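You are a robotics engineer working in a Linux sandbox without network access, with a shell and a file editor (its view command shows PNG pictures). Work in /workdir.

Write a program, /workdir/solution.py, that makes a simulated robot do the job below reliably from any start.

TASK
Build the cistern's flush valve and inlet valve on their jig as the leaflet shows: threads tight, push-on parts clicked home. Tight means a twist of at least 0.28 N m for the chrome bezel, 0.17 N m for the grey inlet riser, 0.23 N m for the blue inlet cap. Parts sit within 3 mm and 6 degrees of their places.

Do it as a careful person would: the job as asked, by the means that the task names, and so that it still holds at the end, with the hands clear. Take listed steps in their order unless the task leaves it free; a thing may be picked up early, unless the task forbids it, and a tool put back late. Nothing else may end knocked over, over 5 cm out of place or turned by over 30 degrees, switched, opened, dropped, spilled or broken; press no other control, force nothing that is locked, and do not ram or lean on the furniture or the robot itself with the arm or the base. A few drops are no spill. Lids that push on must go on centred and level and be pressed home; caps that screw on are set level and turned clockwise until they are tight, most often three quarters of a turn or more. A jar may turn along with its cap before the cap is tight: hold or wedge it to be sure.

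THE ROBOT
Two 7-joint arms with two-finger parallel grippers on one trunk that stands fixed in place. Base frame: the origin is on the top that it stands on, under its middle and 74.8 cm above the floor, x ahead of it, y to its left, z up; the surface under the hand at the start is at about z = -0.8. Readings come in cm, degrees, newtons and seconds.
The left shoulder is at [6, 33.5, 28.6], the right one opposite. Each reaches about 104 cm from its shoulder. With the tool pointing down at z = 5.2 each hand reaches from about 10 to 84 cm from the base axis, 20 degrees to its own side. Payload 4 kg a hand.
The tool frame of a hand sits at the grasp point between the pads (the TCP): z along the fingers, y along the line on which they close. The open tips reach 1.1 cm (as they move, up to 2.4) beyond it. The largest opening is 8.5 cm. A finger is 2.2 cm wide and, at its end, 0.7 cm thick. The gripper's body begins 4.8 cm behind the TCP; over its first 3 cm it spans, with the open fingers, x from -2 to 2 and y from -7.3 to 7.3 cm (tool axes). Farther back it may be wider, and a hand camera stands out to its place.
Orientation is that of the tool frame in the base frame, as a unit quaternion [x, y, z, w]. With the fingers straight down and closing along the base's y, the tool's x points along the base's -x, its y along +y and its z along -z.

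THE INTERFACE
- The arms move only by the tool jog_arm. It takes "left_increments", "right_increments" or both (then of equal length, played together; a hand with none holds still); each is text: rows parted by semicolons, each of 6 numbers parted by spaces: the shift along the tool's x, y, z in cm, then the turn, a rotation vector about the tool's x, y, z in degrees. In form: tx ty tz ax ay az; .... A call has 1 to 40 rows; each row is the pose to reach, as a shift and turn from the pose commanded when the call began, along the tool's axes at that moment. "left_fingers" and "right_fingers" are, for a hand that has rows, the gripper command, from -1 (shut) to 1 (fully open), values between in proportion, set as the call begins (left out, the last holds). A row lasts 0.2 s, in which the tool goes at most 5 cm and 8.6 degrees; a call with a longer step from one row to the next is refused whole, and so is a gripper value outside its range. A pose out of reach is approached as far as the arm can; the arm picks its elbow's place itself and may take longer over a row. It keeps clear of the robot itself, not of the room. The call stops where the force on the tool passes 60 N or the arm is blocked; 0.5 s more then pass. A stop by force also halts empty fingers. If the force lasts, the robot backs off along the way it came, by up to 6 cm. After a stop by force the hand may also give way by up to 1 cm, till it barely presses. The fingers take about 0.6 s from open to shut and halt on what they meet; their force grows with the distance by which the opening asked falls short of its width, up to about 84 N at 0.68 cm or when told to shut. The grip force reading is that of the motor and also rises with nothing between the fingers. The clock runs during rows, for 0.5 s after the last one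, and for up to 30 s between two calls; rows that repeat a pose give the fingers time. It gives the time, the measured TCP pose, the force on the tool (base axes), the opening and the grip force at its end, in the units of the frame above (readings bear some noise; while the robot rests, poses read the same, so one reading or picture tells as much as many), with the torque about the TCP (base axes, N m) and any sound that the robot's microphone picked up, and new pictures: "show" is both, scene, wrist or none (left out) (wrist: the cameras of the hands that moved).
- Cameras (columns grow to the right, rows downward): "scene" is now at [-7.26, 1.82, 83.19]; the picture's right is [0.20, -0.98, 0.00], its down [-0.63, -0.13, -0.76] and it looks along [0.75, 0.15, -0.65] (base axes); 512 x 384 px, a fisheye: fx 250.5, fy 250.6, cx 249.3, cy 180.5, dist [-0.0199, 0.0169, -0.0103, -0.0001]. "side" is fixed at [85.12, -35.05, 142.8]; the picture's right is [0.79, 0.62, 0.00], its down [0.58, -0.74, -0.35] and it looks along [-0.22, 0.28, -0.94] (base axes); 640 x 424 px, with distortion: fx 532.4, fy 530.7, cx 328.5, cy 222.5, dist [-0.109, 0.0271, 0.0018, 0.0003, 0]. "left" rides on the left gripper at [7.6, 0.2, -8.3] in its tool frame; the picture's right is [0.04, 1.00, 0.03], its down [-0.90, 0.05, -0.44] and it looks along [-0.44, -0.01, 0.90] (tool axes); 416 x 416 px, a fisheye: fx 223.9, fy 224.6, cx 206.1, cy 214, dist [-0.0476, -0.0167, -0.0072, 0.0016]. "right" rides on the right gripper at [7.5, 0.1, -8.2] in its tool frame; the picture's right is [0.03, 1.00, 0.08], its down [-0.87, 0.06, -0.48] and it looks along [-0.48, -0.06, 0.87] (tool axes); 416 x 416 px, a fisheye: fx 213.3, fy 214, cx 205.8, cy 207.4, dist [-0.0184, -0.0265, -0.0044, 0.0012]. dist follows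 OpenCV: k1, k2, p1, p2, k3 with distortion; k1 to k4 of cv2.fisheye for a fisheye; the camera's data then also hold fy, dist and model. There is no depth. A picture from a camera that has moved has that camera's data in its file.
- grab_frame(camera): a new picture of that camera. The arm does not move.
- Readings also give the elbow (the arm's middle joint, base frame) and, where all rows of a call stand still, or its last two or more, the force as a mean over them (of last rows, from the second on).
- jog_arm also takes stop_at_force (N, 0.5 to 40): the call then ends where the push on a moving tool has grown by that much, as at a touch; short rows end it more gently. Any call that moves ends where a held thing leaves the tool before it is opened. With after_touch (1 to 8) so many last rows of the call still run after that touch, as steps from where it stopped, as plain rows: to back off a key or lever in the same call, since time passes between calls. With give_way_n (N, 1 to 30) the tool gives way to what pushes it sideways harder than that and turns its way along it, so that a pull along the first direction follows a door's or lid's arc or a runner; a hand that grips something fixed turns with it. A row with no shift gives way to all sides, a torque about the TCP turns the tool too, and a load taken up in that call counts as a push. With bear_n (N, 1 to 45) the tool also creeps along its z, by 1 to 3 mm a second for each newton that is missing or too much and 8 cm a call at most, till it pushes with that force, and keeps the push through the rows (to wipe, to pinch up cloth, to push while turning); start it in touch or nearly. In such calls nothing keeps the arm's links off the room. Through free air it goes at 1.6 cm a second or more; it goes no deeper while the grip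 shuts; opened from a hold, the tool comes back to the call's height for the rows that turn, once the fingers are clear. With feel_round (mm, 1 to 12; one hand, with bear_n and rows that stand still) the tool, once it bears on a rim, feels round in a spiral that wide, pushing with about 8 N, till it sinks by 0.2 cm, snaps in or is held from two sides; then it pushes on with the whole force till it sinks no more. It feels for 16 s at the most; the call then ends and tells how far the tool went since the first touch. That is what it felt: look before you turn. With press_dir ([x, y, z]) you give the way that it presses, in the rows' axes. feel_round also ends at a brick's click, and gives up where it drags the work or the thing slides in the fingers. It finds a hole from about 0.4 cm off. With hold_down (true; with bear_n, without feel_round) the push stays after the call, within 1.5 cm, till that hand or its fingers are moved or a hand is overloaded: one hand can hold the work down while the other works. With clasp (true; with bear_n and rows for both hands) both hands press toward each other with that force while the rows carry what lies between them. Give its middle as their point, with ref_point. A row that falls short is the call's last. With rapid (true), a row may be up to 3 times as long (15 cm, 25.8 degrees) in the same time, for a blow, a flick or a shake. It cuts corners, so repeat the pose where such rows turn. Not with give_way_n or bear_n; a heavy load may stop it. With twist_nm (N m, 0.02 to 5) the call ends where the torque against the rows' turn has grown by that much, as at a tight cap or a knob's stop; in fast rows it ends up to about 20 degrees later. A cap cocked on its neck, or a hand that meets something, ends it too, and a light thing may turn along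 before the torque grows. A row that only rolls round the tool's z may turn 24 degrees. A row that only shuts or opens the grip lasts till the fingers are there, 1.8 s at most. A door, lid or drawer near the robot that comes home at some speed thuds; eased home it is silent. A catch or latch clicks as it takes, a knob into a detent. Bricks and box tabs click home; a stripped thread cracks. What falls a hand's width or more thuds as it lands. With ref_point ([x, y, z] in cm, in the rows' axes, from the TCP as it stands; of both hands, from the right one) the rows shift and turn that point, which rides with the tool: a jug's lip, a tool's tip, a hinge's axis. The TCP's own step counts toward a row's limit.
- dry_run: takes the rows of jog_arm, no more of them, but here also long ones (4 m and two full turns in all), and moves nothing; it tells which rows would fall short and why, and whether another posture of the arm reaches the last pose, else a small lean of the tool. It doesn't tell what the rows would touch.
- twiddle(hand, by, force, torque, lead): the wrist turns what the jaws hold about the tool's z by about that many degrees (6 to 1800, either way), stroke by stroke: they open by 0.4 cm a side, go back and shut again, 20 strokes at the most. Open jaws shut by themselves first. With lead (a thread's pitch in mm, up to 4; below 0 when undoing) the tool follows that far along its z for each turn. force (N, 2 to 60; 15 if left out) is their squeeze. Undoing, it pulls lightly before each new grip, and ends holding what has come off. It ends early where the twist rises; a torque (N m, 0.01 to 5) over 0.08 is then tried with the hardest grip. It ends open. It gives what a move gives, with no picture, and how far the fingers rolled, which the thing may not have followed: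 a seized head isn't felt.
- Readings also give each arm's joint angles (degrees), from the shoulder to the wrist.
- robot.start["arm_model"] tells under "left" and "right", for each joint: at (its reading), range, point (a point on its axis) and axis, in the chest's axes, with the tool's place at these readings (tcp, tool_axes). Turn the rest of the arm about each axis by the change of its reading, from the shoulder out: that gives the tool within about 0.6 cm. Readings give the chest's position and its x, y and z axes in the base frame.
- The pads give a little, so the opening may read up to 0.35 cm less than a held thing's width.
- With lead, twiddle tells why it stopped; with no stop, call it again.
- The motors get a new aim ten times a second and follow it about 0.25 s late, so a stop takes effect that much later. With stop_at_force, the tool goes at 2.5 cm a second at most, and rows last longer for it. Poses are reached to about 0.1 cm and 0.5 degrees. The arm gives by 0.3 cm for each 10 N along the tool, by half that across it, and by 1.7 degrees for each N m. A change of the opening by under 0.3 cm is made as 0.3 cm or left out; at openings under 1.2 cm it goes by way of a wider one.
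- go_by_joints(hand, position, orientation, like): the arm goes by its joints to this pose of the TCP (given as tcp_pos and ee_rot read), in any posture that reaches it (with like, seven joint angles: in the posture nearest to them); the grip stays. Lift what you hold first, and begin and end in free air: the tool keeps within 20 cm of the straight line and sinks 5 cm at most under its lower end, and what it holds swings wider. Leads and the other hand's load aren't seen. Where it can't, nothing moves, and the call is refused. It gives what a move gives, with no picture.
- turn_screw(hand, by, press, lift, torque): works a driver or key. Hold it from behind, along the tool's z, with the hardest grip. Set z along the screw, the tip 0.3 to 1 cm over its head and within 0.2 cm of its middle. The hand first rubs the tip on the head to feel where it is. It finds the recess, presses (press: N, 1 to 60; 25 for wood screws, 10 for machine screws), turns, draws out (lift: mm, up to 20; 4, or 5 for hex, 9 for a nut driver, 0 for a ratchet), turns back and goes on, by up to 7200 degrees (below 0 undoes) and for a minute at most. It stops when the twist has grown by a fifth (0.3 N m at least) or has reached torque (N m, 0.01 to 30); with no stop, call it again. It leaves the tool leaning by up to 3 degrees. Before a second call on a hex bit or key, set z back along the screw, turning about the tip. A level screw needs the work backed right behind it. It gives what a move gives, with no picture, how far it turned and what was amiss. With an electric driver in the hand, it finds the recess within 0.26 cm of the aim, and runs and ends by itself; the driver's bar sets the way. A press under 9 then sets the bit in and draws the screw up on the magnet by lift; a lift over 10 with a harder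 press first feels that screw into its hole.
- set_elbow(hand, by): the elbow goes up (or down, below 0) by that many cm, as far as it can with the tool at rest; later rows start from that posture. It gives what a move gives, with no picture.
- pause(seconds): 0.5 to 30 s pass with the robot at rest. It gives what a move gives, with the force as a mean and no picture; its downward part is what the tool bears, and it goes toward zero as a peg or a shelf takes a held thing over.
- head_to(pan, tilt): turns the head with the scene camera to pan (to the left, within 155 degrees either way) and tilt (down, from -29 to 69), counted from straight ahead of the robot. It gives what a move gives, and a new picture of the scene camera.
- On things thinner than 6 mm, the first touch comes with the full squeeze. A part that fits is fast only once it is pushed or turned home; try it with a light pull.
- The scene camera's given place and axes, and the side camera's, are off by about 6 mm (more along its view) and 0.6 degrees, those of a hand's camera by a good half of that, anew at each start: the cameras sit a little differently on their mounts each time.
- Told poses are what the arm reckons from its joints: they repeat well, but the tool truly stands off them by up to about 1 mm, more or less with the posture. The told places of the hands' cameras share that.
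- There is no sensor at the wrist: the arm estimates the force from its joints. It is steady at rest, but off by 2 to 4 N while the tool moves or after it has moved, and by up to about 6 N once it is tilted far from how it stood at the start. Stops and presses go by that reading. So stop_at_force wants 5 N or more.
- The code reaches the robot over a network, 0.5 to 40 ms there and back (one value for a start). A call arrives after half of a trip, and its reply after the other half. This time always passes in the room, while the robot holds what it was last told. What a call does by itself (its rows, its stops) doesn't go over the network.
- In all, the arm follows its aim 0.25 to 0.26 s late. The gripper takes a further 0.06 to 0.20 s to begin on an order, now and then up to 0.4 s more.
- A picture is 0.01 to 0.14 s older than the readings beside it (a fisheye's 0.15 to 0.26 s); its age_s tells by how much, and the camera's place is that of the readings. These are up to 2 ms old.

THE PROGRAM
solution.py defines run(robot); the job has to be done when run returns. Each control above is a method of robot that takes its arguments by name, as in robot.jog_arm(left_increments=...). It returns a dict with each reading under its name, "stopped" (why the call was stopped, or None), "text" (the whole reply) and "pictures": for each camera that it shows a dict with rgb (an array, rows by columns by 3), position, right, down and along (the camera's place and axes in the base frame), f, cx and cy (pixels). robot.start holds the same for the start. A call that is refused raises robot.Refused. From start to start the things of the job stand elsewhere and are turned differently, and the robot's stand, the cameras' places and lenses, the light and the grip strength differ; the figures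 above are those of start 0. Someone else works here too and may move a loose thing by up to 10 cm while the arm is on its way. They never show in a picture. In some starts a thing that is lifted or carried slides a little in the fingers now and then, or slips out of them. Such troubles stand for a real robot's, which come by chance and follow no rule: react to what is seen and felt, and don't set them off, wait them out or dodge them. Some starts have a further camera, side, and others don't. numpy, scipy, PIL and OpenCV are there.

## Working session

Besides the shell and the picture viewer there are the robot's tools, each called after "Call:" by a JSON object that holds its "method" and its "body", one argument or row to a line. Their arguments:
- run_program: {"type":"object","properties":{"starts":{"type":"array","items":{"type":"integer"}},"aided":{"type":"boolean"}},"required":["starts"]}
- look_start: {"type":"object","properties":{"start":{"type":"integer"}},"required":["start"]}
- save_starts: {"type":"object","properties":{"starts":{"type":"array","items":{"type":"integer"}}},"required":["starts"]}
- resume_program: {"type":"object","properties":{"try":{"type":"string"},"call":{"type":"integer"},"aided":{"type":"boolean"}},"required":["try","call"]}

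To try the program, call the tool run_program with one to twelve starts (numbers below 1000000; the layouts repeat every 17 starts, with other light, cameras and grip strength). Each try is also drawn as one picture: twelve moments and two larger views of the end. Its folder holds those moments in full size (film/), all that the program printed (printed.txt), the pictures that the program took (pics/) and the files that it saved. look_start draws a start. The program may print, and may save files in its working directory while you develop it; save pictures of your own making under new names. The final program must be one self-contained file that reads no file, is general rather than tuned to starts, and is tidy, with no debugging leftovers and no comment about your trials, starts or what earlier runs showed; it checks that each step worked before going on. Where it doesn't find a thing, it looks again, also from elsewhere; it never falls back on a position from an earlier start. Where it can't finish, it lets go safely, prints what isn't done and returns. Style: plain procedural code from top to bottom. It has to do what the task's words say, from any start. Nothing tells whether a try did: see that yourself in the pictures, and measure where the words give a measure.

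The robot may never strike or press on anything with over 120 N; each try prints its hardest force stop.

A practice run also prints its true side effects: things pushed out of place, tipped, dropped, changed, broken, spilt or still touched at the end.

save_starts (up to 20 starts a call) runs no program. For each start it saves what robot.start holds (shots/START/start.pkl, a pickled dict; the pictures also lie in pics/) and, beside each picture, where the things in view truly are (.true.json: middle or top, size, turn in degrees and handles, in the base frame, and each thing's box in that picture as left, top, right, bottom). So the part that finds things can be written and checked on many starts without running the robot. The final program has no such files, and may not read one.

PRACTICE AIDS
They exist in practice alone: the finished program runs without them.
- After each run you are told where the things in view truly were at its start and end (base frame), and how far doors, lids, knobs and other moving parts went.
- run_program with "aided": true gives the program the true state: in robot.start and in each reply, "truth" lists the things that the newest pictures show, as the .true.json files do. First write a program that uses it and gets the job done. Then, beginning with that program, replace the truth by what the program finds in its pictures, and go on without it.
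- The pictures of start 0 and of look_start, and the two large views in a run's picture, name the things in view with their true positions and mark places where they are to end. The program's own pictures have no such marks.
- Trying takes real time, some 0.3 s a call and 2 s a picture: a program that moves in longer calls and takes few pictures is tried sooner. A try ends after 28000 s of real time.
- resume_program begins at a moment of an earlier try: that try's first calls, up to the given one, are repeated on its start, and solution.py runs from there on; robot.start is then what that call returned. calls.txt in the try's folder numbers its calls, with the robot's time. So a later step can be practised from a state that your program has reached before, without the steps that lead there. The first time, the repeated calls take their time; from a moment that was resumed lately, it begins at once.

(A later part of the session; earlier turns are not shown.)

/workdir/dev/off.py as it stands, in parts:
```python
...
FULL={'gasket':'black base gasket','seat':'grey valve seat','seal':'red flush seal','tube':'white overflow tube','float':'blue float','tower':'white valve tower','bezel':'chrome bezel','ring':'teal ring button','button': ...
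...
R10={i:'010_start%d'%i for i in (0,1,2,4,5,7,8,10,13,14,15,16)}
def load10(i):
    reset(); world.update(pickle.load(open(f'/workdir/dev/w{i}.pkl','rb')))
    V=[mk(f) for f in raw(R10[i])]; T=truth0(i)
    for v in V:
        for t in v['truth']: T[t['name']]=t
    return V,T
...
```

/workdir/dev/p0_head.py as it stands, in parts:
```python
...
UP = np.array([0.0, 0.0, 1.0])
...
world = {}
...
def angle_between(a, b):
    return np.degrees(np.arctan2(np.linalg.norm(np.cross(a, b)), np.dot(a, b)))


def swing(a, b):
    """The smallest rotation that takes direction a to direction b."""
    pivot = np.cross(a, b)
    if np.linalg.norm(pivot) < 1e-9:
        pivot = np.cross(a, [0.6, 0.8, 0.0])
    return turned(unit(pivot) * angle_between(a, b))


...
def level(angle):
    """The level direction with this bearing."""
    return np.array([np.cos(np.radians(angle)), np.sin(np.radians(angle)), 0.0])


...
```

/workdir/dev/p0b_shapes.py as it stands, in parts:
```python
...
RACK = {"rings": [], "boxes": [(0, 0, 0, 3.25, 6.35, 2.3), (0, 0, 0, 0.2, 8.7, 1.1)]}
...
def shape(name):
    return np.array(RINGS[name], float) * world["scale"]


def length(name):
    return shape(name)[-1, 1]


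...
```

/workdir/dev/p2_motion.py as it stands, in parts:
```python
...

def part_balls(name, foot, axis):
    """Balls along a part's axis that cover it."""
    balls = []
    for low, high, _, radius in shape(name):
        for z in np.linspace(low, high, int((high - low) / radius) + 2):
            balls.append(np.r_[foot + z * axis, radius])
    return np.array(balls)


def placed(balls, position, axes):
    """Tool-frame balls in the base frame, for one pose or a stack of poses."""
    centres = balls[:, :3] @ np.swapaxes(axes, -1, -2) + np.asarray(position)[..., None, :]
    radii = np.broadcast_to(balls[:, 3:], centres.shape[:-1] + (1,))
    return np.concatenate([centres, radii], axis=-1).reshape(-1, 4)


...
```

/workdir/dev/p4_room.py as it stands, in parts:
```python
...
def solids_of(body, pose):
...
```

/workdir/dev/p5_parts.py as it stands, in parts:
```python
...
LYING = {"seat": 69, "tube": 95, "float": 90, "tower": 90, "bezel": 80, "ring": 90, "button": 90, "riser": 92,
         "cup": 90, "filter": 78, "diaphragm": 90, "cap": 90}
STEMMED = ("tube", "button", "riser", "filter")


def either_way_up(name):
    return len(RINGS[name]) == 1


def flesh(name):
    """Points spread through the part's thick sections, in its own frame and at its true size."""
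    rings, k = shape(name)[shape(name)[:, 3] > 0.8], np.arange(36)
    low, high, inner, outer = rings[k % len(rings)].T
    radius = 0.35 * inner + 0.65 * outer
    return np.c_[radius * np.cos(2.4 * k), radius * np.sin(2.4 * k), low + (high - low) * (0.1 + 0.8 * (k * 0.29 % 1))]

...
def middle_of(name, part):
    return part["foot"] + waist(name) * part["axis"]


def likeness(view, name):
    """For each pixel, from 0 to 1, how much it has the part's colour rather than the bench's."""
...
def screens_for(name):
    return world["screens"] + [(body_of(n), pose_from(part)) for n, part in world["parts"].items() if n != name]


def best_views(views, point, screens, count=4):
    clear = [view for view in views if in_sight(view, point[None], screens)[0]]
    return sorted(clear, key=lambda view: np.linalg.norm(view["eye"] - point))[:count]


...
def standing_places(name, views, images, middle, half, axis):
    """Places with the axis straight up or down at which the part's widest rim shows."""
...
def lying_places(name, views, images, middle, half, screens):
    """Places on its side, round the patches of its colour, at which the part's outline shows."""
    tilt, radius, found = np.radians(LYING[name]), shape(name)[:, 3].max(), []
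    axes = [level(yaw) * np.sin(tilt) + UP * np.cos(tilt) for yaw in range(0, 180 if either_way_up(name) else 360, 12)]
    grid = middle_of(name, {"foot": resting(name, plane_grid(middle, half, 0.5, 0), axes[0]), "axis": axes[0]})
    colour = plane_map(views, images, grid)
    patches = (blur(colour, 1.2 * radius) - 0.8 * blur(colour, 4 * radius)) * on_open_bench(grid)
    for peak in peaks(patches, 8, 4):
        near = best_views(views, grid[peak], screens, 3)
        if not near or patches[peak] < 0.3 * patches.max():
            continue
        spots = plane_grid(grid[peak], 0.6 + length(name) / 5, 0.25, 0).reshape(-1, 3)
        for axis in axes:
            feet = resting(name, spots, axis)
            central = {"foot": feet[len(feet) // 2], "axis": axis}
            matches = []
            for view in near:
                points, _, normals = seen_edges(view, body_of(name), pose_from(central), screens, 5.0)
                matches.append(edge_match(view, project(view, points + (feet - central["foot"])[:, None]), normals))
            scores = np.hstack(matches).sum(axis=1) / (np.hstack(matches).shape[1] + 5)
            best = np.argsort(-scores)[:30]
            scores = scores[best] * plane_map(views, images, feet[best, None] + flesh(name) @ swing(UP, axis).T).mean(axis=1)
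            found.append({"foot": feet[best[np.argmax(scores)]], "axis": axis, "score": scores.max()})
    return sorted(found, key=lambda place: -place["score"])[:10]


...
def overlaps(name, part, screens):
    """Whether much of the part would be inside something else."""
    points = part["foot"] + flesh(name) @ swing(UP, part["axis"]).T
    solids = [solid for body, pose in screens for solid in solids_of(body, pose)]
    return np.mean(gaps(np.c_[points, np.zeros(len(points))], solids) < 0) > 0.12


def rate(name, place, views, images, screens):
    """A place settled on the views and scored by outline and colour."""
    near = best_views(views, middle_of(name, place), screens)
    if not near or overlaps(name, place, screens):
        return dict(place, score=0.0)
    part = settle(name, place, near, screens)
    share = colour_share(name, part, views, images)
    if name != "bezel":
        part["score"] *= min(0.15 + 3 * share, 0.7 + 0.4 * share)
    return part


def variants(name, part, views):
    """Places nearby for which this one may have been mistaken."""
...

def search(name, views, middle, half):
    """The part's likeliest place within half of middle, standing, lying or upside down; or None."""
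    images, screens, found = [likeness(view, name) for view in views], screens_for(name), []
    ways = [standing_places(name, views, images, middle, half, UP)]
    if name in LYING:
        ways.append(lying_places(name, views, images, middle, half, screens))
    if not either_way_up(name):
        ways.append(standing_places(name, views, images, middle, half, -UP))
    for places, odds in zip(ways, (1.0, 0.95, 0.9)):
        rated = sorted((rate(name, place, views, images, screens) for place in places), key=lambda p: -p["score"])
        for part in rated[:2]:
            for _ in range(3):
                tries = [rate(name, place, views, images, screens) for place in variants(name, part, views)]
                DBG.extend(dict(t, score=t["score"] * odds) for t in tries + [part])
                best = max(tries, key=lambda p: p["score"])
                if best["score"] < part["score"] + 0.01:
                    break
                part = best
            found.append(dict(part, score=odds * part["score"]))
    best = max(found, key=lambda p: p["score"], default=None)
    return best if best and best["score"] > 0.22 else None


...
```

```bash
cd /workdir && python3 - <<'E'
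s=open('dev/p5_parts.py').read()
s=s.replace('''for body, pose in screens for solid in solids_of(body, pose)]
    return np.mean''','''for body, pose in screens if body is not RACK for solid in solids_of(body, pose)]
    return np.mean''')
s=s.replace('''near = best_views(views, middle_of(name, place), screens)
    if not near or overlaps''','''near = best_views(views, middle_of(name, place), screens, 8 if name == "tower" else 4)
    if not near or overlaps''').replace('def best_views(views, point, screens, count=4)','def best_views(views, point, screens, count)')
s=s[:s.index('def search(')]+'''def polish(name, part, views, images, screens):
    for _ in range(3):
        best = max((rate(name, place, views, images, screens) for place in variants(name, part, views)), key=score_of)
        if best["score"] < part["score"] + 0.01:
            break
        part = best
    return part


def search(name, views, middle, half):
    """The part's likeliest place within half of middle: standing, lying or upside down. Or None."""
    images, screens, best = [likeness(view, name) for view in views], screens_for(name), {"score": 0.22}
    ways = [(UP, 1.0)] + [(None, 0.95)] * (name in LYING)
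    ways += [(-UP, UPSIDE_DOWN_ODDS.get(name, 0.9))] * (not either_way_up(name))
    for axis, odds in ways:
        if best["score"] > 0.55 and odds < 1:
            continue
        if axis is None:
            places = lying_places(name, views, images, middle, half, screens)
        else:
            places = standing_places(name, views, images, middle, half, axis)
        for part in sorted((rate(name, place, views, images, screens) for place in places), key=score_of)[:-3:-1]:
            if part["score"] > 0.5 * best["score"]:
                part = polish(name, part, views, images, screens)
                best = max(best, dict(part, score=odds * part["score"]), key=score_of)
    return best if "foot" in best else None


'''
s=s.replace('''STEMMED = ("tube", "button", "riser", "filter")
''','''STEMMED = ("tube", "button", "riser", "filter")

# A cap on its head shows all the edges of an upright one; the bezel's reflections fake edges.
UPSIDE_DOWN_ODDS = {"cap": 1.05, "bezel": 0.75}

# The most distinct parts are sought first, so that later ones are not mistaken for them.
SEARCH_ORDER = ("seal", "ring", "float", "cap", "button", "cup", "seat", "tube", "tower", "riser", "diaphragm",
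                "filter", "gasket", "bezel")


def score_of(part):
    return part["score"]
''').replace('sorted(found, key=lambda place: -place["score"])[:10]','sorted(found, key=score_of)[-10:]')
open('dev/p5_parts.py','w').write(s)

s=open('dev/p2_motion.py').read()
old=s[s.index('def part_balls('):s.index('def placed(')]
s=s.replace(old,'''def part_balls(name, foot, axis):
    """Small balls all over a part's skin."""
    points = [radius * level(angle) + z * UP for low, high, _, radius in shape(name)
              for z in np.linspace(low, high, int((high - low) / 2.5) + 2) for angle in range(0, 360, 45)]
    return np.c_[foot + np.array(points) @ swing(UP, axis).T, np.full(len(points), 0.2)]


''')
open('dev/p2_motion.py','w').write(s)
E
cat > dev/t_search.py <<'E'
exec(open('/workdir/dev/off.py').read())
for i in list(R10)[int(sys.argv[1])::2]:
    V,T=load10(i); o=[]; t=time.time()
    for n in SEARCH_ORDER:
        f=search(n,V,world['jig'][0],55); c=np.array(T[FULL[n]]['centre']); tl=T[FULL[n]].get('tilt') or 0
        ok=lambda f:np.linalg.norm(f['foot']+f['axis']*length(n)/2-c)<.35 and abs(angle_between(f['axis'],UP)-tl)<15
        if f: world['parts'][n]=f
        o.append('%s%s %d'%('' if f and ok(f) else '***',n[:3],f['score']*100 if f else 0))
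    print(i,' '.join(o),'%.0fs'%(time.time()-t),flush=True)
    pickle.dump({k: v for k, v in world.items() if k not in ('robot', 'now')},open('/workdir/dev/wp%d.pkl'%i,'wb'))
E
export OMP_NUM_THREADS=1 OPENBLAS_NUM_THREADS=1; python3 dev/t_search.py 0 > /tmp/o0 2>&1 & python3 dev/t_search.py 1 > /tmp/o1 2>&1; wait; cat /tmp/o0 /tmp/o1
```

```text
0 sea 86 rin 81 flo 87 cap 82 but 61 cup 80 sea 70 tub 72 tow 74 ***ris 0 dia 63 fil 43 gas 79 bez 47 29s
2 sea 74 rin 84 flo 78 cap 78 but 70 cup 74 sea 68 tub 78 tow 45 ***ris 0 dia 70 fil 51 gas 91 bez 57 24s
5 sea 87 rin 88 flo 60 cap 75 but 74 cup 60 sea 45 tub 59 tow 62 ***ris 0 dia 58 fil 40 gas 66 bez 64 30s
8 sea 80 rin 89 flo 74 cap 83 but 75 cup 68 sea 76 tub 55 tow 62 ***ris 0 dia 60 fil 54 gas 86 bez 60 23s
13 sea 84 rin 84 flo 79 cap 78 but 65 cup 76 sea 82 tub 79 tow 66 ***ris 25 dia 72 fil 31 gas 79 bez 56 26s
15 sea 85 rin 85 flo 80 cap 83 but 55 cup 68 sea 68 tub 71 tow 56 ***ris 24 dia 64 fil 64 gas 81 bez 70 24s
1 sea 70 rin 90 flo 76 cap 74 but 71 cup 72 sea 55 tub 73 tow 68 ***ris 26 dia 70 fil 51 gas 89 bez 49 26s
4 sea 88 rin 94 flo 78 cap 82 but 76 cup 72 sea 63 tub 77 tow 65 ***ris 22 dia 63 fil 63 gas 93 bez 49 28s
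7 sea 86 rin 84 flo 75 cap 55 but 64 cup 68 sea 69 tub 48 tow 60 ***ris 0 dia 57 fil 42 gas 88 bez 56 29s
10 sea 63 rin 90 flo 73 cap 89 but 61 cup 81 sea 80 tub 73 tow 60 ***ris 23 dia 73 fil 40 gas 92 bez 54 27s
14 sea 81 rin 82 flo 60 cap 66 but 61 cup 67 sea 67 tub 55 tow 70 ***ris 23 dia 72 fil 44 gas 81 bez 51 29s
16 sea 79 rin 94 flo 82 cap 83 but 69 cup 79 sea 75 tub 52 tow 62 ***ris 22 dia 63 fil 52 gas 72 ***bez 53 29s
```

```bash
cd /workdir/dev && ls -la && cat p0_head.py p0b_shapes.py p1_arm.py
```

```text
total 344
drwxr-xr-x 2 agent agent  4096 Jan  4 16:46 .
drwxr-xr-x 7 agent agent  4096 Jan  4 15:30 ..
-rw-r--r-- 1 agent agent  1544 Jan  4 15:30 base0.py
-rw-r--r-- 1 agent agent  3205 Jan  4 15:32 base1.py
-rw-r--r-- 1 agent agent   309 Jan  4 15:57 cal005.pkl
-rw-r--r-- 1 agent agent  2468 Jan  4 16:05 cal007.pkl
-rw-r--r-- 1 agent agent  3587 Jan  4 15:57 cal_t.py
-rw-r--r-- 1 agent agent  1086 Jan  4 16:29 dbg.py
-rw-r--r-- 1 agent agent   739 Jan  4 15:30 e1.py
-rw-r--r-- 1 agent agent  1334 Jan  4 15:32 e2.py
-rw-r--r-- 1 agent agent  3581 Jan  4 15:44 e3.py
-rw-r--r-- 1 agent agent   909 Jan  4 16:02 e4.py
-rw-r--r-- 1 agent agent  6613 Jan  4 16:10 e5.py
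-rw-r--r-- 1 agent agent   479 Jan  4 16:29 e6.py
-rw-r--r-- 1 agent agent  2486 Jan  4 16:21 jig007.pkl
-rw-r--r-- 1 agent agent  4581 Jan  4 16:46 off.py
-rw-r--r-- 1 agent agent  2157 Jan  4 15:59 p0_head.py
-rw-r--r-- 1 agent agent  2118 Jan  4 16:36 p0b_shapes.py
-rw-r--r-- 1 agent agent  3180 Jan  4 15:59 p1_arm.py
-rw-r--r-- 1 agent agent  9244 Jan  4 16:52 p2_motion.py
-rw-r--r-- 1 agent agent 12355 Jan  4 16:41 p3_see.py
-rw-r--r-- 1 agent agent 11654 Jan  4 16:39 p4_room.py
-rw-r--r-- 1 agent agent 11749 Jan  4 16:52 p5_parts.py
-rw-r--r-- 1 agent agent   319 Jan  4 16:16 show.py
-rw-r--r-- 1 agent agent   674 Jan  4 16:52 t_search.py
-rw-r--r-- 1 agent agent   605 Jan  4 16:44 t_show.py
-rw-r--r-- 1 agent agent  1736 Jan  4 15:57 vt.py
-rw-r--r-- 1 agent agent  5293 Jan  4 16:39 w0.pkl
-rw-r--r-- 1 agent agent  5293 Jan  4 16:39 w1.pkl
-rw-r--r-- 1 agent agent  5293 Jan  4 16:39 w10.pkl
-rw-r--r-- 1 agent agent  5293 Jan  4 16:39 w13.pkl
-rw-r--r-- 1 agent agent  5293 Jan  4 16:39 w14.pkl
-rw-r--r-- 1 agent agent  5293 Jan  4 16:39 w15.pkl
-rw-r--r-- 1 agent agent  5293 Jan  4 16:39 w16.pkl
-rw-r--r-- 1 agent agent  5293 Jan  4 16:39 w2.pkl
-rw-r--r-- 1 agent agent  5293 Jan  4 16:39 w4.pkl
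-rw-r--r-- 1 agent agent  5293 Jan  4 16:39 w5.pkl
-rw-r--r-- 1 agent agent  5293 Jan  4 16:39 w7.pkl
-rw-r--r-- 1 agent agent  5293 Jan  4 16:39 w8.pkl
-rw-r--r-- 1 agent agent  7412 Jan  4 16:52 wp0.pkl
-rw-r--r-- 1 agent agent  7557 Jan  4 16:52 wp1.pkl
-rw-r--r-- 1 agent agent  7557 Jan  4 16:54 wp10.pkl
-rw-r--r-- 1 agent agent  7557 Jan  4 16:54 wp13.pkl
-rw-r--r-- 1 agent agent  7557 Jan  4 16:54 wp14.pkl
-rw-r--r-- 1 agent agent  7557 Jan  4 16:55 wp15.pkl
-rw-r--r-- 1 agent agent  7557 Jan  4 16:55 wp16.pkl
-rw-r--r-- 1 agent agent  7412 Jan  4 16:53 wp2.pkl
-rw-r--r-- 1 agent agent  7557 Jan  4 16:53 wp4.pkl
-rw-r--r-- 1 agent agent  7412 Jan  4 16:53 wp5.pkl
-rw-r--r-- 1 agent agent  7412 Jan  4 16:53 wp7.pkl
-rw-r--r-- 1 agent agent  7412 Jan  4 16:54 wp8.pkl
"""Builds the cistern's flush valve and inlet valve on their jig.

Lengths are in cm, angles in degrees, forces in N, all in the robot's base frame.
"""
import itertools

import cv2
import numpy as np
from scipy import ndimage
from scipy.spatial.transform import Rotation

HANDS = ("left", "right")
UP = np.array([0.0, 0.0, 1.0])

# What the program knows at the moment: robot, last readings, cameras, bench, jig, parts.
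world = {}


class Trouble(Exception):
    """A step did not work."""


# ---------------------------------------------------------------- geometry

def unit(v):
    return v / (np.linalg.norm(v, axis=-1, keepdims=True) + 1e-12)


def wrap(angle):
    return (angle + 180.0) % 360.0 - 180.0


def about(axis, angle):
    """Rotation matrix, or a stack of them, about the axis 'x', 'y' or 'z'."""
    vector = np.eye(3)["xyz".index(axis)]
    return Rotation.from_rotvec(np.multiply.outer(angle, vector), degrees=True).as_matrix()


def turned(vector):
    return Rotation.from_rotvec(vector, degrees=True).as_matrix()


def turn_of(matrix):
    return Rotation.from_matrix(matrix).as_rotvec(degrees=True)


def angle_between(a, b):
    return np.degrees(np.arctan2(np.linalg.norm(np.cross(a, b)), np.dot(a, b)))


def swing(a, b):
    """The smallest rotation that takes direction a to direction b."""
    pivot = np.cross(a, b)
    if np.linalg.norm(pivot) < 1e-9:
        pivot = np.cross(a, [0.6, 0.8, 0.0])
    return turned(unit(pivot) * angle_between(a, b))


def bearing(v):
    return np.degrees(np.arctan2(v[1], v[0]))


def level(angle):
    """The level direction with this bearing."""
    return np.array([np.cos(np.radians(angle)), np.sin(np.radians(angle)), 0.0])


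def tool_axes(heading, lean=0.0):
    """Fingers down, the camera's side toward heading; a lean tips the fingers toward it."""
    return about("z", heading) @ np.diag([1.0, -1.0, -1.0]) @ about("y", lean)


def tip_reach(width):
    """How far the finger tips reach beyond the TCP at this opening."""
    return 2.45 - 5.715 * (1.0 - np.sqrt(1.0 - ((width / 2 - 0.55) / 5.715) ** 2))


def other(hand):
    return "left" if hand == "right" else "right"


# ---------------------------------------------------------------- the things' shapes

# Each part as a stack of rings from its foot up: (low, high, inner radius, outer radius).
# All things share one size factor, which is measured on the jig.
RINGS = {
    "gasket": [(0, 0.7, 2.2, 2.87)],
    "seat": [(0, 3.0, 1.0, 1.75), (3.0, 3.8, 1.0, 2.9), (3.8, 4.4, 2.08, 2.4)],
    "seal": [(0, 0.7, 1.05, 1.97)],
    "tube": [(0, 1.6, 0.65, 0.95), (1.6, 1.9, 0.65, 1.7), (1.9, 10.4, 0.65, 0.95)],
    "float": [(0, 3.6, 1.1, 2.1)],
    "tower": [(0, 10.0, 2.5, 2.9), (10.0, 10.6, 1.05, 2.9), (10.6, 11.6, 1.05, 1.8)],
    "bezel": [(0, 1.0, 1.85, 2.33), (1.0, 1.3, 0.42, 2.33), (1.3, 1.6, 0.42, 2.7), (1.6, 2.2, 2.38, 2.7)],
    "ring": [(0, 1.5, 1.07, 2.25)],
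    "button": [(0, 2.5, 0, 0.32), (2.5, 5.0, 0, 1.0)],
    "riser": [(0, 1.2, 0.7, 1.0), (1.2, 2.2, 0.7, 1.52), (2.2, 5.6, 0.7, 1.0), (5.6, 6.1, 0.7, 1.52),
              (6.1, 13.2, 0.7, 1.0)],
    "cup": [(0, 4.0, 1.2, 2.6)],
    "filter": [(0, 1.8, 0, 0.62), (1.8, 2.7, 0, 1.0), (2.7, 3.3, 0, 0.26)],
    "diaphragm": [(0, 0.9, 0.4, 1.0)],
    "cap": [(0, 2.8, 1.1, 1.7), (2.8, 3.3, 0, 1.7)],
}

# The jig in its own frame: x from the flush boss to the inlet boss, y toward the leaflet.
# Rings are (x, y, low, high, inner, outer), boxes (x, y, low, high, half length, half width).
FLUSH_X, INLET_X = -4.5, 5.0
JIG = {"rings": [(FLUSH_X, 0, 0.8, 3.33, 1.85, 2.98), (FLUSH_X, 0, 3.33, 3.77, 1.85, 2.07),
                 (INLET_X, 0, 0.8, 3.33, 1.13, 1.87)],
       "boxes": [(0, 0, 0, 0.8, 9.0, 4.9)]}
RACK = {"rings": [], "boxes": [(0, 0, 0, 3.25, 6.35, 2.3), (0, 0, 0, 0.2, 8.7, 1.1)]}
SHEET = {"rings": [], "boxes": [(0, 15.2, -0.3, 0, 21.0, 15.2)]}
# The fully open fingers' pads as the camera sees them, along the tool's y, z and x.
PADS = {"rings": [], "boxes": [(side * 4.64, -0.87, -1.1, 1.07, 0.29, 1.71) for side in (-1, 1)]}


def shape(name):
    return np.array(RINGS[name], float) * world["scale"]


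def length(name):
    return shape(name)[-1, 1]


def body_of(name):
    return {"rings": [(0, 0) + ring for ring in RINGS[name]], "boxes": []}


# ---------------------------------------------------------------- the arms' kinematics

def measure_arm(hand):
    """Link lengths, side offsets and joint senses, from the arm model turned back to zero."""
    start = world["robot"].start
    model = start["arm_model"][hand]
    turn, shift, points, axes = np.eye(3), np.array(start["chest position"], float), [], []
    for at, point, axis in zip(model["at"], np.array(model["point"]), np.array(model["axis"])):
        points.append(turn @ point + shift)
        axes.append(turn @ axis)
        turn = turn @ turned(-at * unit(axis))
        shift = points[-1] - turn @ point
    tcp = turn @ model["tcp"] + shift
    return {"shoulder": np.array([points[0][0], points[0][1], points[1][2]]),
            "upper": np.array([0.0, points[2][1] - points[0][1], points[3][2] - points[1][2]]),
            "fore": np.array([0.0, points[4][1] - points[2][1], points[5][2] - points[3][2]]),
            "hand": tcp[2] - points[5][2],
            "sense": np.sign(np.sum(axes, axis=1)),
            "tool": np.round(turn @ np.array(model["tool_axes"]).T),
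            "range": np.array(model["range"])}


def forward(hand, joints):
    """Elbow, wrist, TCP and tool axes for rows of joint angles."""
    arm = world["arms"][hand]
    q = (np.atleast_2d(joints) * arm["sense"]).T
    turn = about("z", q[0]) @ about("y", q[1])
    elbow = arm["shoulder"] + turn @ arm["upper"]
    turn = turn @ about("z", q[2]) @ about("y", q[3])
    wrist = elbow + turn @ arm["fore"]
    turn = turn @ about("z", q[4]) @ about("y", q[5]) @ about("z", q[6]) @ arm["tool"]
    return elbow, wrist, wrist + arm["hand"] * turn[:, :, 2], turn


def inverse(hand, position, axes, swivel=0.0):
    """Joint angles with the elbow up that give this pose with room to move, or None."""
    arm = world["arms"][hand]
    upper, fore = arm["upper"], arm["fore"]
    d = position - arm["hand"] * axes[:, 2] - arm["shoulder"]
    a = 2 * upper[2] * fore[2]
    b = 2 * upper[1] * fore[2] * np.sin(np.radians(swivel))
    c = d @ d - upper @ upper - fore @ fore - 2 * upper[1] * fore[1] * np.cos(np.radians(swivel))
    if abs(c) >= np.hypot(a, b):
        return None
    bend = np.degrees(np.arctan2(b, a) + np.arccos(c / np.hypot(a, b)))
    elbow = about("z", swivel) @ about("y", bend)
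    v = upper + elbow @ fore
    out = np.hypot(d[0], d[1])
    if out < abs(v[1]) + 6.0:
        return None
    pan = bearing(d) - np.degrees(np.arcsin(v[1] / out))
    lift = np.degrees(np.arctan2(np.sqrt(out ** 2 - v[1] ** 2), d[2]) - np.arctan2(v[0], v[2]))
    m = (about("z", pan) @ about("y", lift) @ elbow).T @ axes @ arm["tool"].T
    roll = bearing(m[:, 2])
    pitch = np.degrees(np.arccos(np.clip(m[2, 2], -1, 1)))
    spin = bearing([-m[2, 0], m[2, 1]])
    if abs(roll) > 110:
        roll, pitch, spin = wrap(roll + 180), -pitch, wrap(spin + 180)
    q = np.array([wrap(pan), lift, swivel, bend, roll, pitch, spin]) * arm["sense"]
    spare = np.array([[50, 50], [10, 10], [10, 10], [16, 4], [10, 10], [6, 6], [12, 12]])
    if np.any(q < arm["range"][:, 0] + spare[:, 0]) or np.any(q > arm["range"][:, 1] - spare[:, 1]):
        return None
    return q
```

```bash
cd /workdir/dev && cat p2_motion.py
```

```text
# ---------------------------------------------------------------- keeping clear of things

def hand_balls(width):
    """Balls (x, y, z, radius) in the tool frame that stand for fingers, gripper and cameras."""
    half, tip = width / 2, tip_reach(width)
    balls = [(8.3, 0, -10, 2.3), (5.3, 0, -11.5, 1.3), (-4.2, 0, -10, 2.6), (0, 0, -6.8, 2.0),
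             (0, 0, -11.5, 3.9), (0, 0, -17, 4.7), (0, 0, -22, 4.7), (0, 0, -27, 4.9), (6.2, 0, -16, 2.5)]
    for s in (-1, 1):
        balls += [(x, s * (half + 0.37), tip - 0.37, 0.37) for x in (-0.75, -0.25, 0.25, 0.75)]
        balls += [(x, s * (half + 0.55), tip - back, 0.6) for x in (-0.55, 0.55) for back in (1.1, 1.9, 2.7)]
        balls += [(0, s * (half + 0.8), tip - 3.6, 1.1), (0, s * (half + 1.4), tip - 5.2, 1.7),
                  (0, s * (half / 2 + 3.4), -5.5, 1.9), (0, s * 5.5, -7.5, 2.0),
                  (0, s * 2.2, -6.8, 2.0), (6.2, s * 3.0, -16, 2.5)]
    return np.array(balls, float)


def part_balls(name, foot, axis):
    """Small balls all over a part's skin."""
    points = [radius * level(angle) + z * UP for low, high, _, radius in shape(name)
              for z in np.linspace(low, high, int((high - low) / 2.5) + 2) for angle in range(0, 360, 45)]
    return np.c_[foot + np.array(points) @ swing(UP, axis).T, np.full(len(points), 0.2)]


def placed(balls, position, axes):
    """Tool-frame balls in the base frame, for one pose or a stack of poses."""
    centres = balls[:, :3] @ np.swapaxes(axes, -1, -2) + np.asarray(position)[..., None, :]
    radii = np.broadcast_to(balls[:, 3:], centres.shape[:-1] + (1,))
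    return np.concatenate([centres, radii], axis=-1).reshape(-1, 4)


def limb_balls(hand, joints):
    elbow, wrist, _, _ = forward(hand, joints)
    shoulder = world["arms"][hand]["shoulder"]
    centres = np.vstack([elbow + s * (end - elbow) for end in (shoulder, wrist) for s in np.linspace(0, 1, 6)])
    return np.c_[centres, np.full(len(centres), 5.8)]


def block(centre, axes, half):
    return np.array(centre, float), axes, np.array(half, float), False


def drum(start, end, radius):
    start, end = np.array(start, float), np.array(end, float)
    half = np.array([radius, radius, np.linalg.norm(end - start) / 2])
    return (start + end) / 2, swing(UP, unit(end - start)), half, True


def part_solids(name, foot, axis):
    return [drum(foot + low * axis, foot + high * axis, radius) for low, high, _, radius in shape(name)]


def obstacles(hand, ignore=()):
    """All that this hand has to keep clear of, but for the bench top."""
    solids = [drum([0, 0, -2], [0, 0, 17], 6.5), drum([-4, 0, 10], [-24, 0, 85], 6.0)]
    solids += world["fixtures"]
    for name, part in world["parts"].items():
        if name not in ignore:
            solids += part_solids(name, part["foot"], part["axis"])
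    mate = other(hand)
    shoulder = world["arms"][mate]["shoulder"]
    elbow, wrist, tcp, _ = forward(mate, joints_of(mate))
    solids += [drum(shoulder * [1, 1, 0] - UP, shoulder, 6.0), drum(shoulder, elbow[0], 6.5),
               drum(elbow[0], wrist[0], 7.0), drum(wrist[0], tcp[0], 9.0),
               block(shoulder * [1, 1, 0], np.eye(3), [5.5, 5.5, 1.0])]
    return solids


def gaps(balls, solids):
    """For each ball its distance from the nearest solid."""
    nearest = np.full(len(balls), 99.0)
    for centre, axes, half, is_round in solids:
        local = np.abs((balls[:, :3] - centre) @ axes)
        if is_round:
            local[:, 0], local[:, 1] = np.hypot(local[:, 0], local[:, 1]), 0.0
        over = local - half
        distance = np.linalg.norm(np.maximum(over, 0), axis=1) + np.minimum(over.max(axis=1), 0)
        nearest = np.minimum(nearest, distance)
    return nearest - balls[:, 3]


def arm_gap(hand, joints, solids):
    """The least distance of arm, hand and load from the solids and the bench in these postures."""
    _, _, tcp, axes = forward(hand, joints)
    own = hand_balls(opening(hand))
    load = world["held"].get(hand)
    if load:
        own = np.vstack([own, part_balls(load["name"], load["foot"], load["axis"])])
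    balls = np.vstack([placed(own, tcp, axes), limb_balls(hand, joints)])
    return min(gaps(balls, solids).min(), (balls[:, 2] - balls[:, 3]).min() - world["bench"])


# ---------------------------------------------------------------- moving

def note(reply):
    """Keeps the readings of a reply; a part that has left the hand is trouble."""
    world["now"] = reply
    if "left the tool" in (reply["stopped"] or "") and world["held"]:
        raise Trouble("the part slipped out of the fingers")
    return reply


def pose_of(hand):
    now = world["now"]
    return np.array(now[hand + "_tcp_pos"], float), Rotation.from_quat(now[hand + "_ee_rot"]).as_matrix()


def joints_of(hand):
    return np.array(world["now"][hand + "_joint angles"], float)


def force_on(hand):
    return np.array(world["now"][hand + "_contact_force"], float)


def opening(hand):
    return world["now"][hand + "_width"]


def wait(seconds=0.5):
    return note(world["robot"].pause(seconds=seconds))


def play(hand, rows, width=None, **options):
    """Plays rows of shifts and turns that are given in base axes."""
    axes = pose_of(hand)[1]
    rows = np.asarray(rows, float)
    rows = np.c_[rows[:, :3] @ axes, rows[:, 3:] @ axes]
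    options[hand + "_increments"] = "; ".join(" ".join("%.4f" % v for v in row) for row in rows)
    if width is not None:
        options[hand + "_fingers"] = float(np.clip(width / 4.25 - 1, -1, 1))
    try:
        return note(world["robot"].jog_arm(**options))
    except world["robot"].Refused as refusal:
        raise Trouble("a move was refused: %s" % refusal)


def shift(hand, by, turn=(0, 0, 0), step=3.0, hold=0, **options):
    """A straight move, in rows of at most step cm, with so many still rows at its end."""
    count = int(np.clip(np.ceil(max(np.linalg.norm(by) / step, np.linalg.norm(turn) / 6.0)), 1, 40 - hold))
    share = np.r_[np.arange(1, count + 1) / count, np.ones(hold)]
    return play(hand, np.outer(share, np.r_[by, turn]), **options)


def glide(hand, position, axes=None, **options):
    """A straight move to a pose."""
    here, facing = pose_of(hand)
    turn = np.zeros(3) if axes is None else turn_of(axes @ facing.T)
    return shift(hand, position - here, turn, **options)


def set_fingers(hand, width):
    return play(hand, np.zeros((2, 6)), width=width)


def go_joints(hand, goal):
    """Goes along the straight line in joint space, in pieces."""
    start = joints_of(hand)
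    pieces = int(np.abs(goal - start)[:6].max() // 50) + 1
    for piece in range(1, pieces + 1):
        joints = start + (goal - start) * piece / pieces
        _, _, tcp, axes = forward(hand, joints)
        try:
            reply = note(world["robot"].go_by_joints(
                hand=hand, position=tcp[0].tolist(), like=joints.tolist(),
                orientation=Rotation.from_matrix(axes[0]).as_quat().tolist()))
        except world["robot"].Refused as refusal:
            raise Trouble("a way by the joints was refused: %s" % refusal)
        if reply["stopped"]:
            raise Trouble("the arm was stopped on its way: %s" % reply["stopped"])


def raised(hand, joints, height):
    """The posture that holds the tool as it is, but at least this high; drawn in if need be."""
    _, _, tcp, axes = forward(hand, joints)
    if tcp[0, 2] >= height:
        return joints
    arm = world["arms"][hand]
    inward = unit((arm["shoulder"] - tcp[0]) * [1, 1, 0])
    for draw in (0, 3, 6, 10, 15, 20):
        spot = np.r_[tcp[0, :2], height] + draw * inward
        posture = inverse(hand, spot, axes[0], joints[2] * arm["sense"][2])
        if posture is not None:
            return posture
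    return None


def route(hand, goal):
    """Takes the arm to a posture by the lowest way that stays clear of everything known."""
    start = joints_of(hand)
    solids = obstacles(hand)
    wanted = min(2.5, arm_gap(hand, start, solids) - 0.2, arm_gap(hand, goal, solids) - 0.2)
    best_gap, best_way = -np.inf, None
    for height in (-10, 12, 18, 24, 30, 36, 42, 50):
        way = [start, raised(hand, start, height), raised(hand, goal, height), goal]
        if any(stop is None for stop in way):
            continue
        samples = np.vstack([np.linspace(a, b, int(np.abs(b - a).max() / 2.5) + 2) for a, b in zip(way, way[1:])])
        gap = arm_gap(hand, samples, solids)
        if gap > best_gap:
            best_gap, best_way = gap, way
        if gap >= wanted:
            break
    if best_gap < min(wanted, 0.3):
        raise Trouble("there is no clear way for the %s arm" % hand)
    for a, b in zip(best_way, best_way[1:]):
        if np.abs(b - a).max() > 0.2:
            go_joints(hand, b)


def park(hand):
    """Stands the arm up over its own base, out of the other's way."""
    goal = np.array([0.0, -12.0, 0.0, 70.0, 0.0, 95.0, 0.0])
    if np.abs(joints_of(hand) - goal).max() > 5:
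        route(hand, goal)


def travel(hand, position, axes, swivel=0.0):
    goal = inverse(hand, position, axes, swivel)
    if goal is None:
        raise Trouble("the %s hand does not reach %s" % (hand, np.round(position, 1)))
    park(other(hand))
    route(hand, goal)
```

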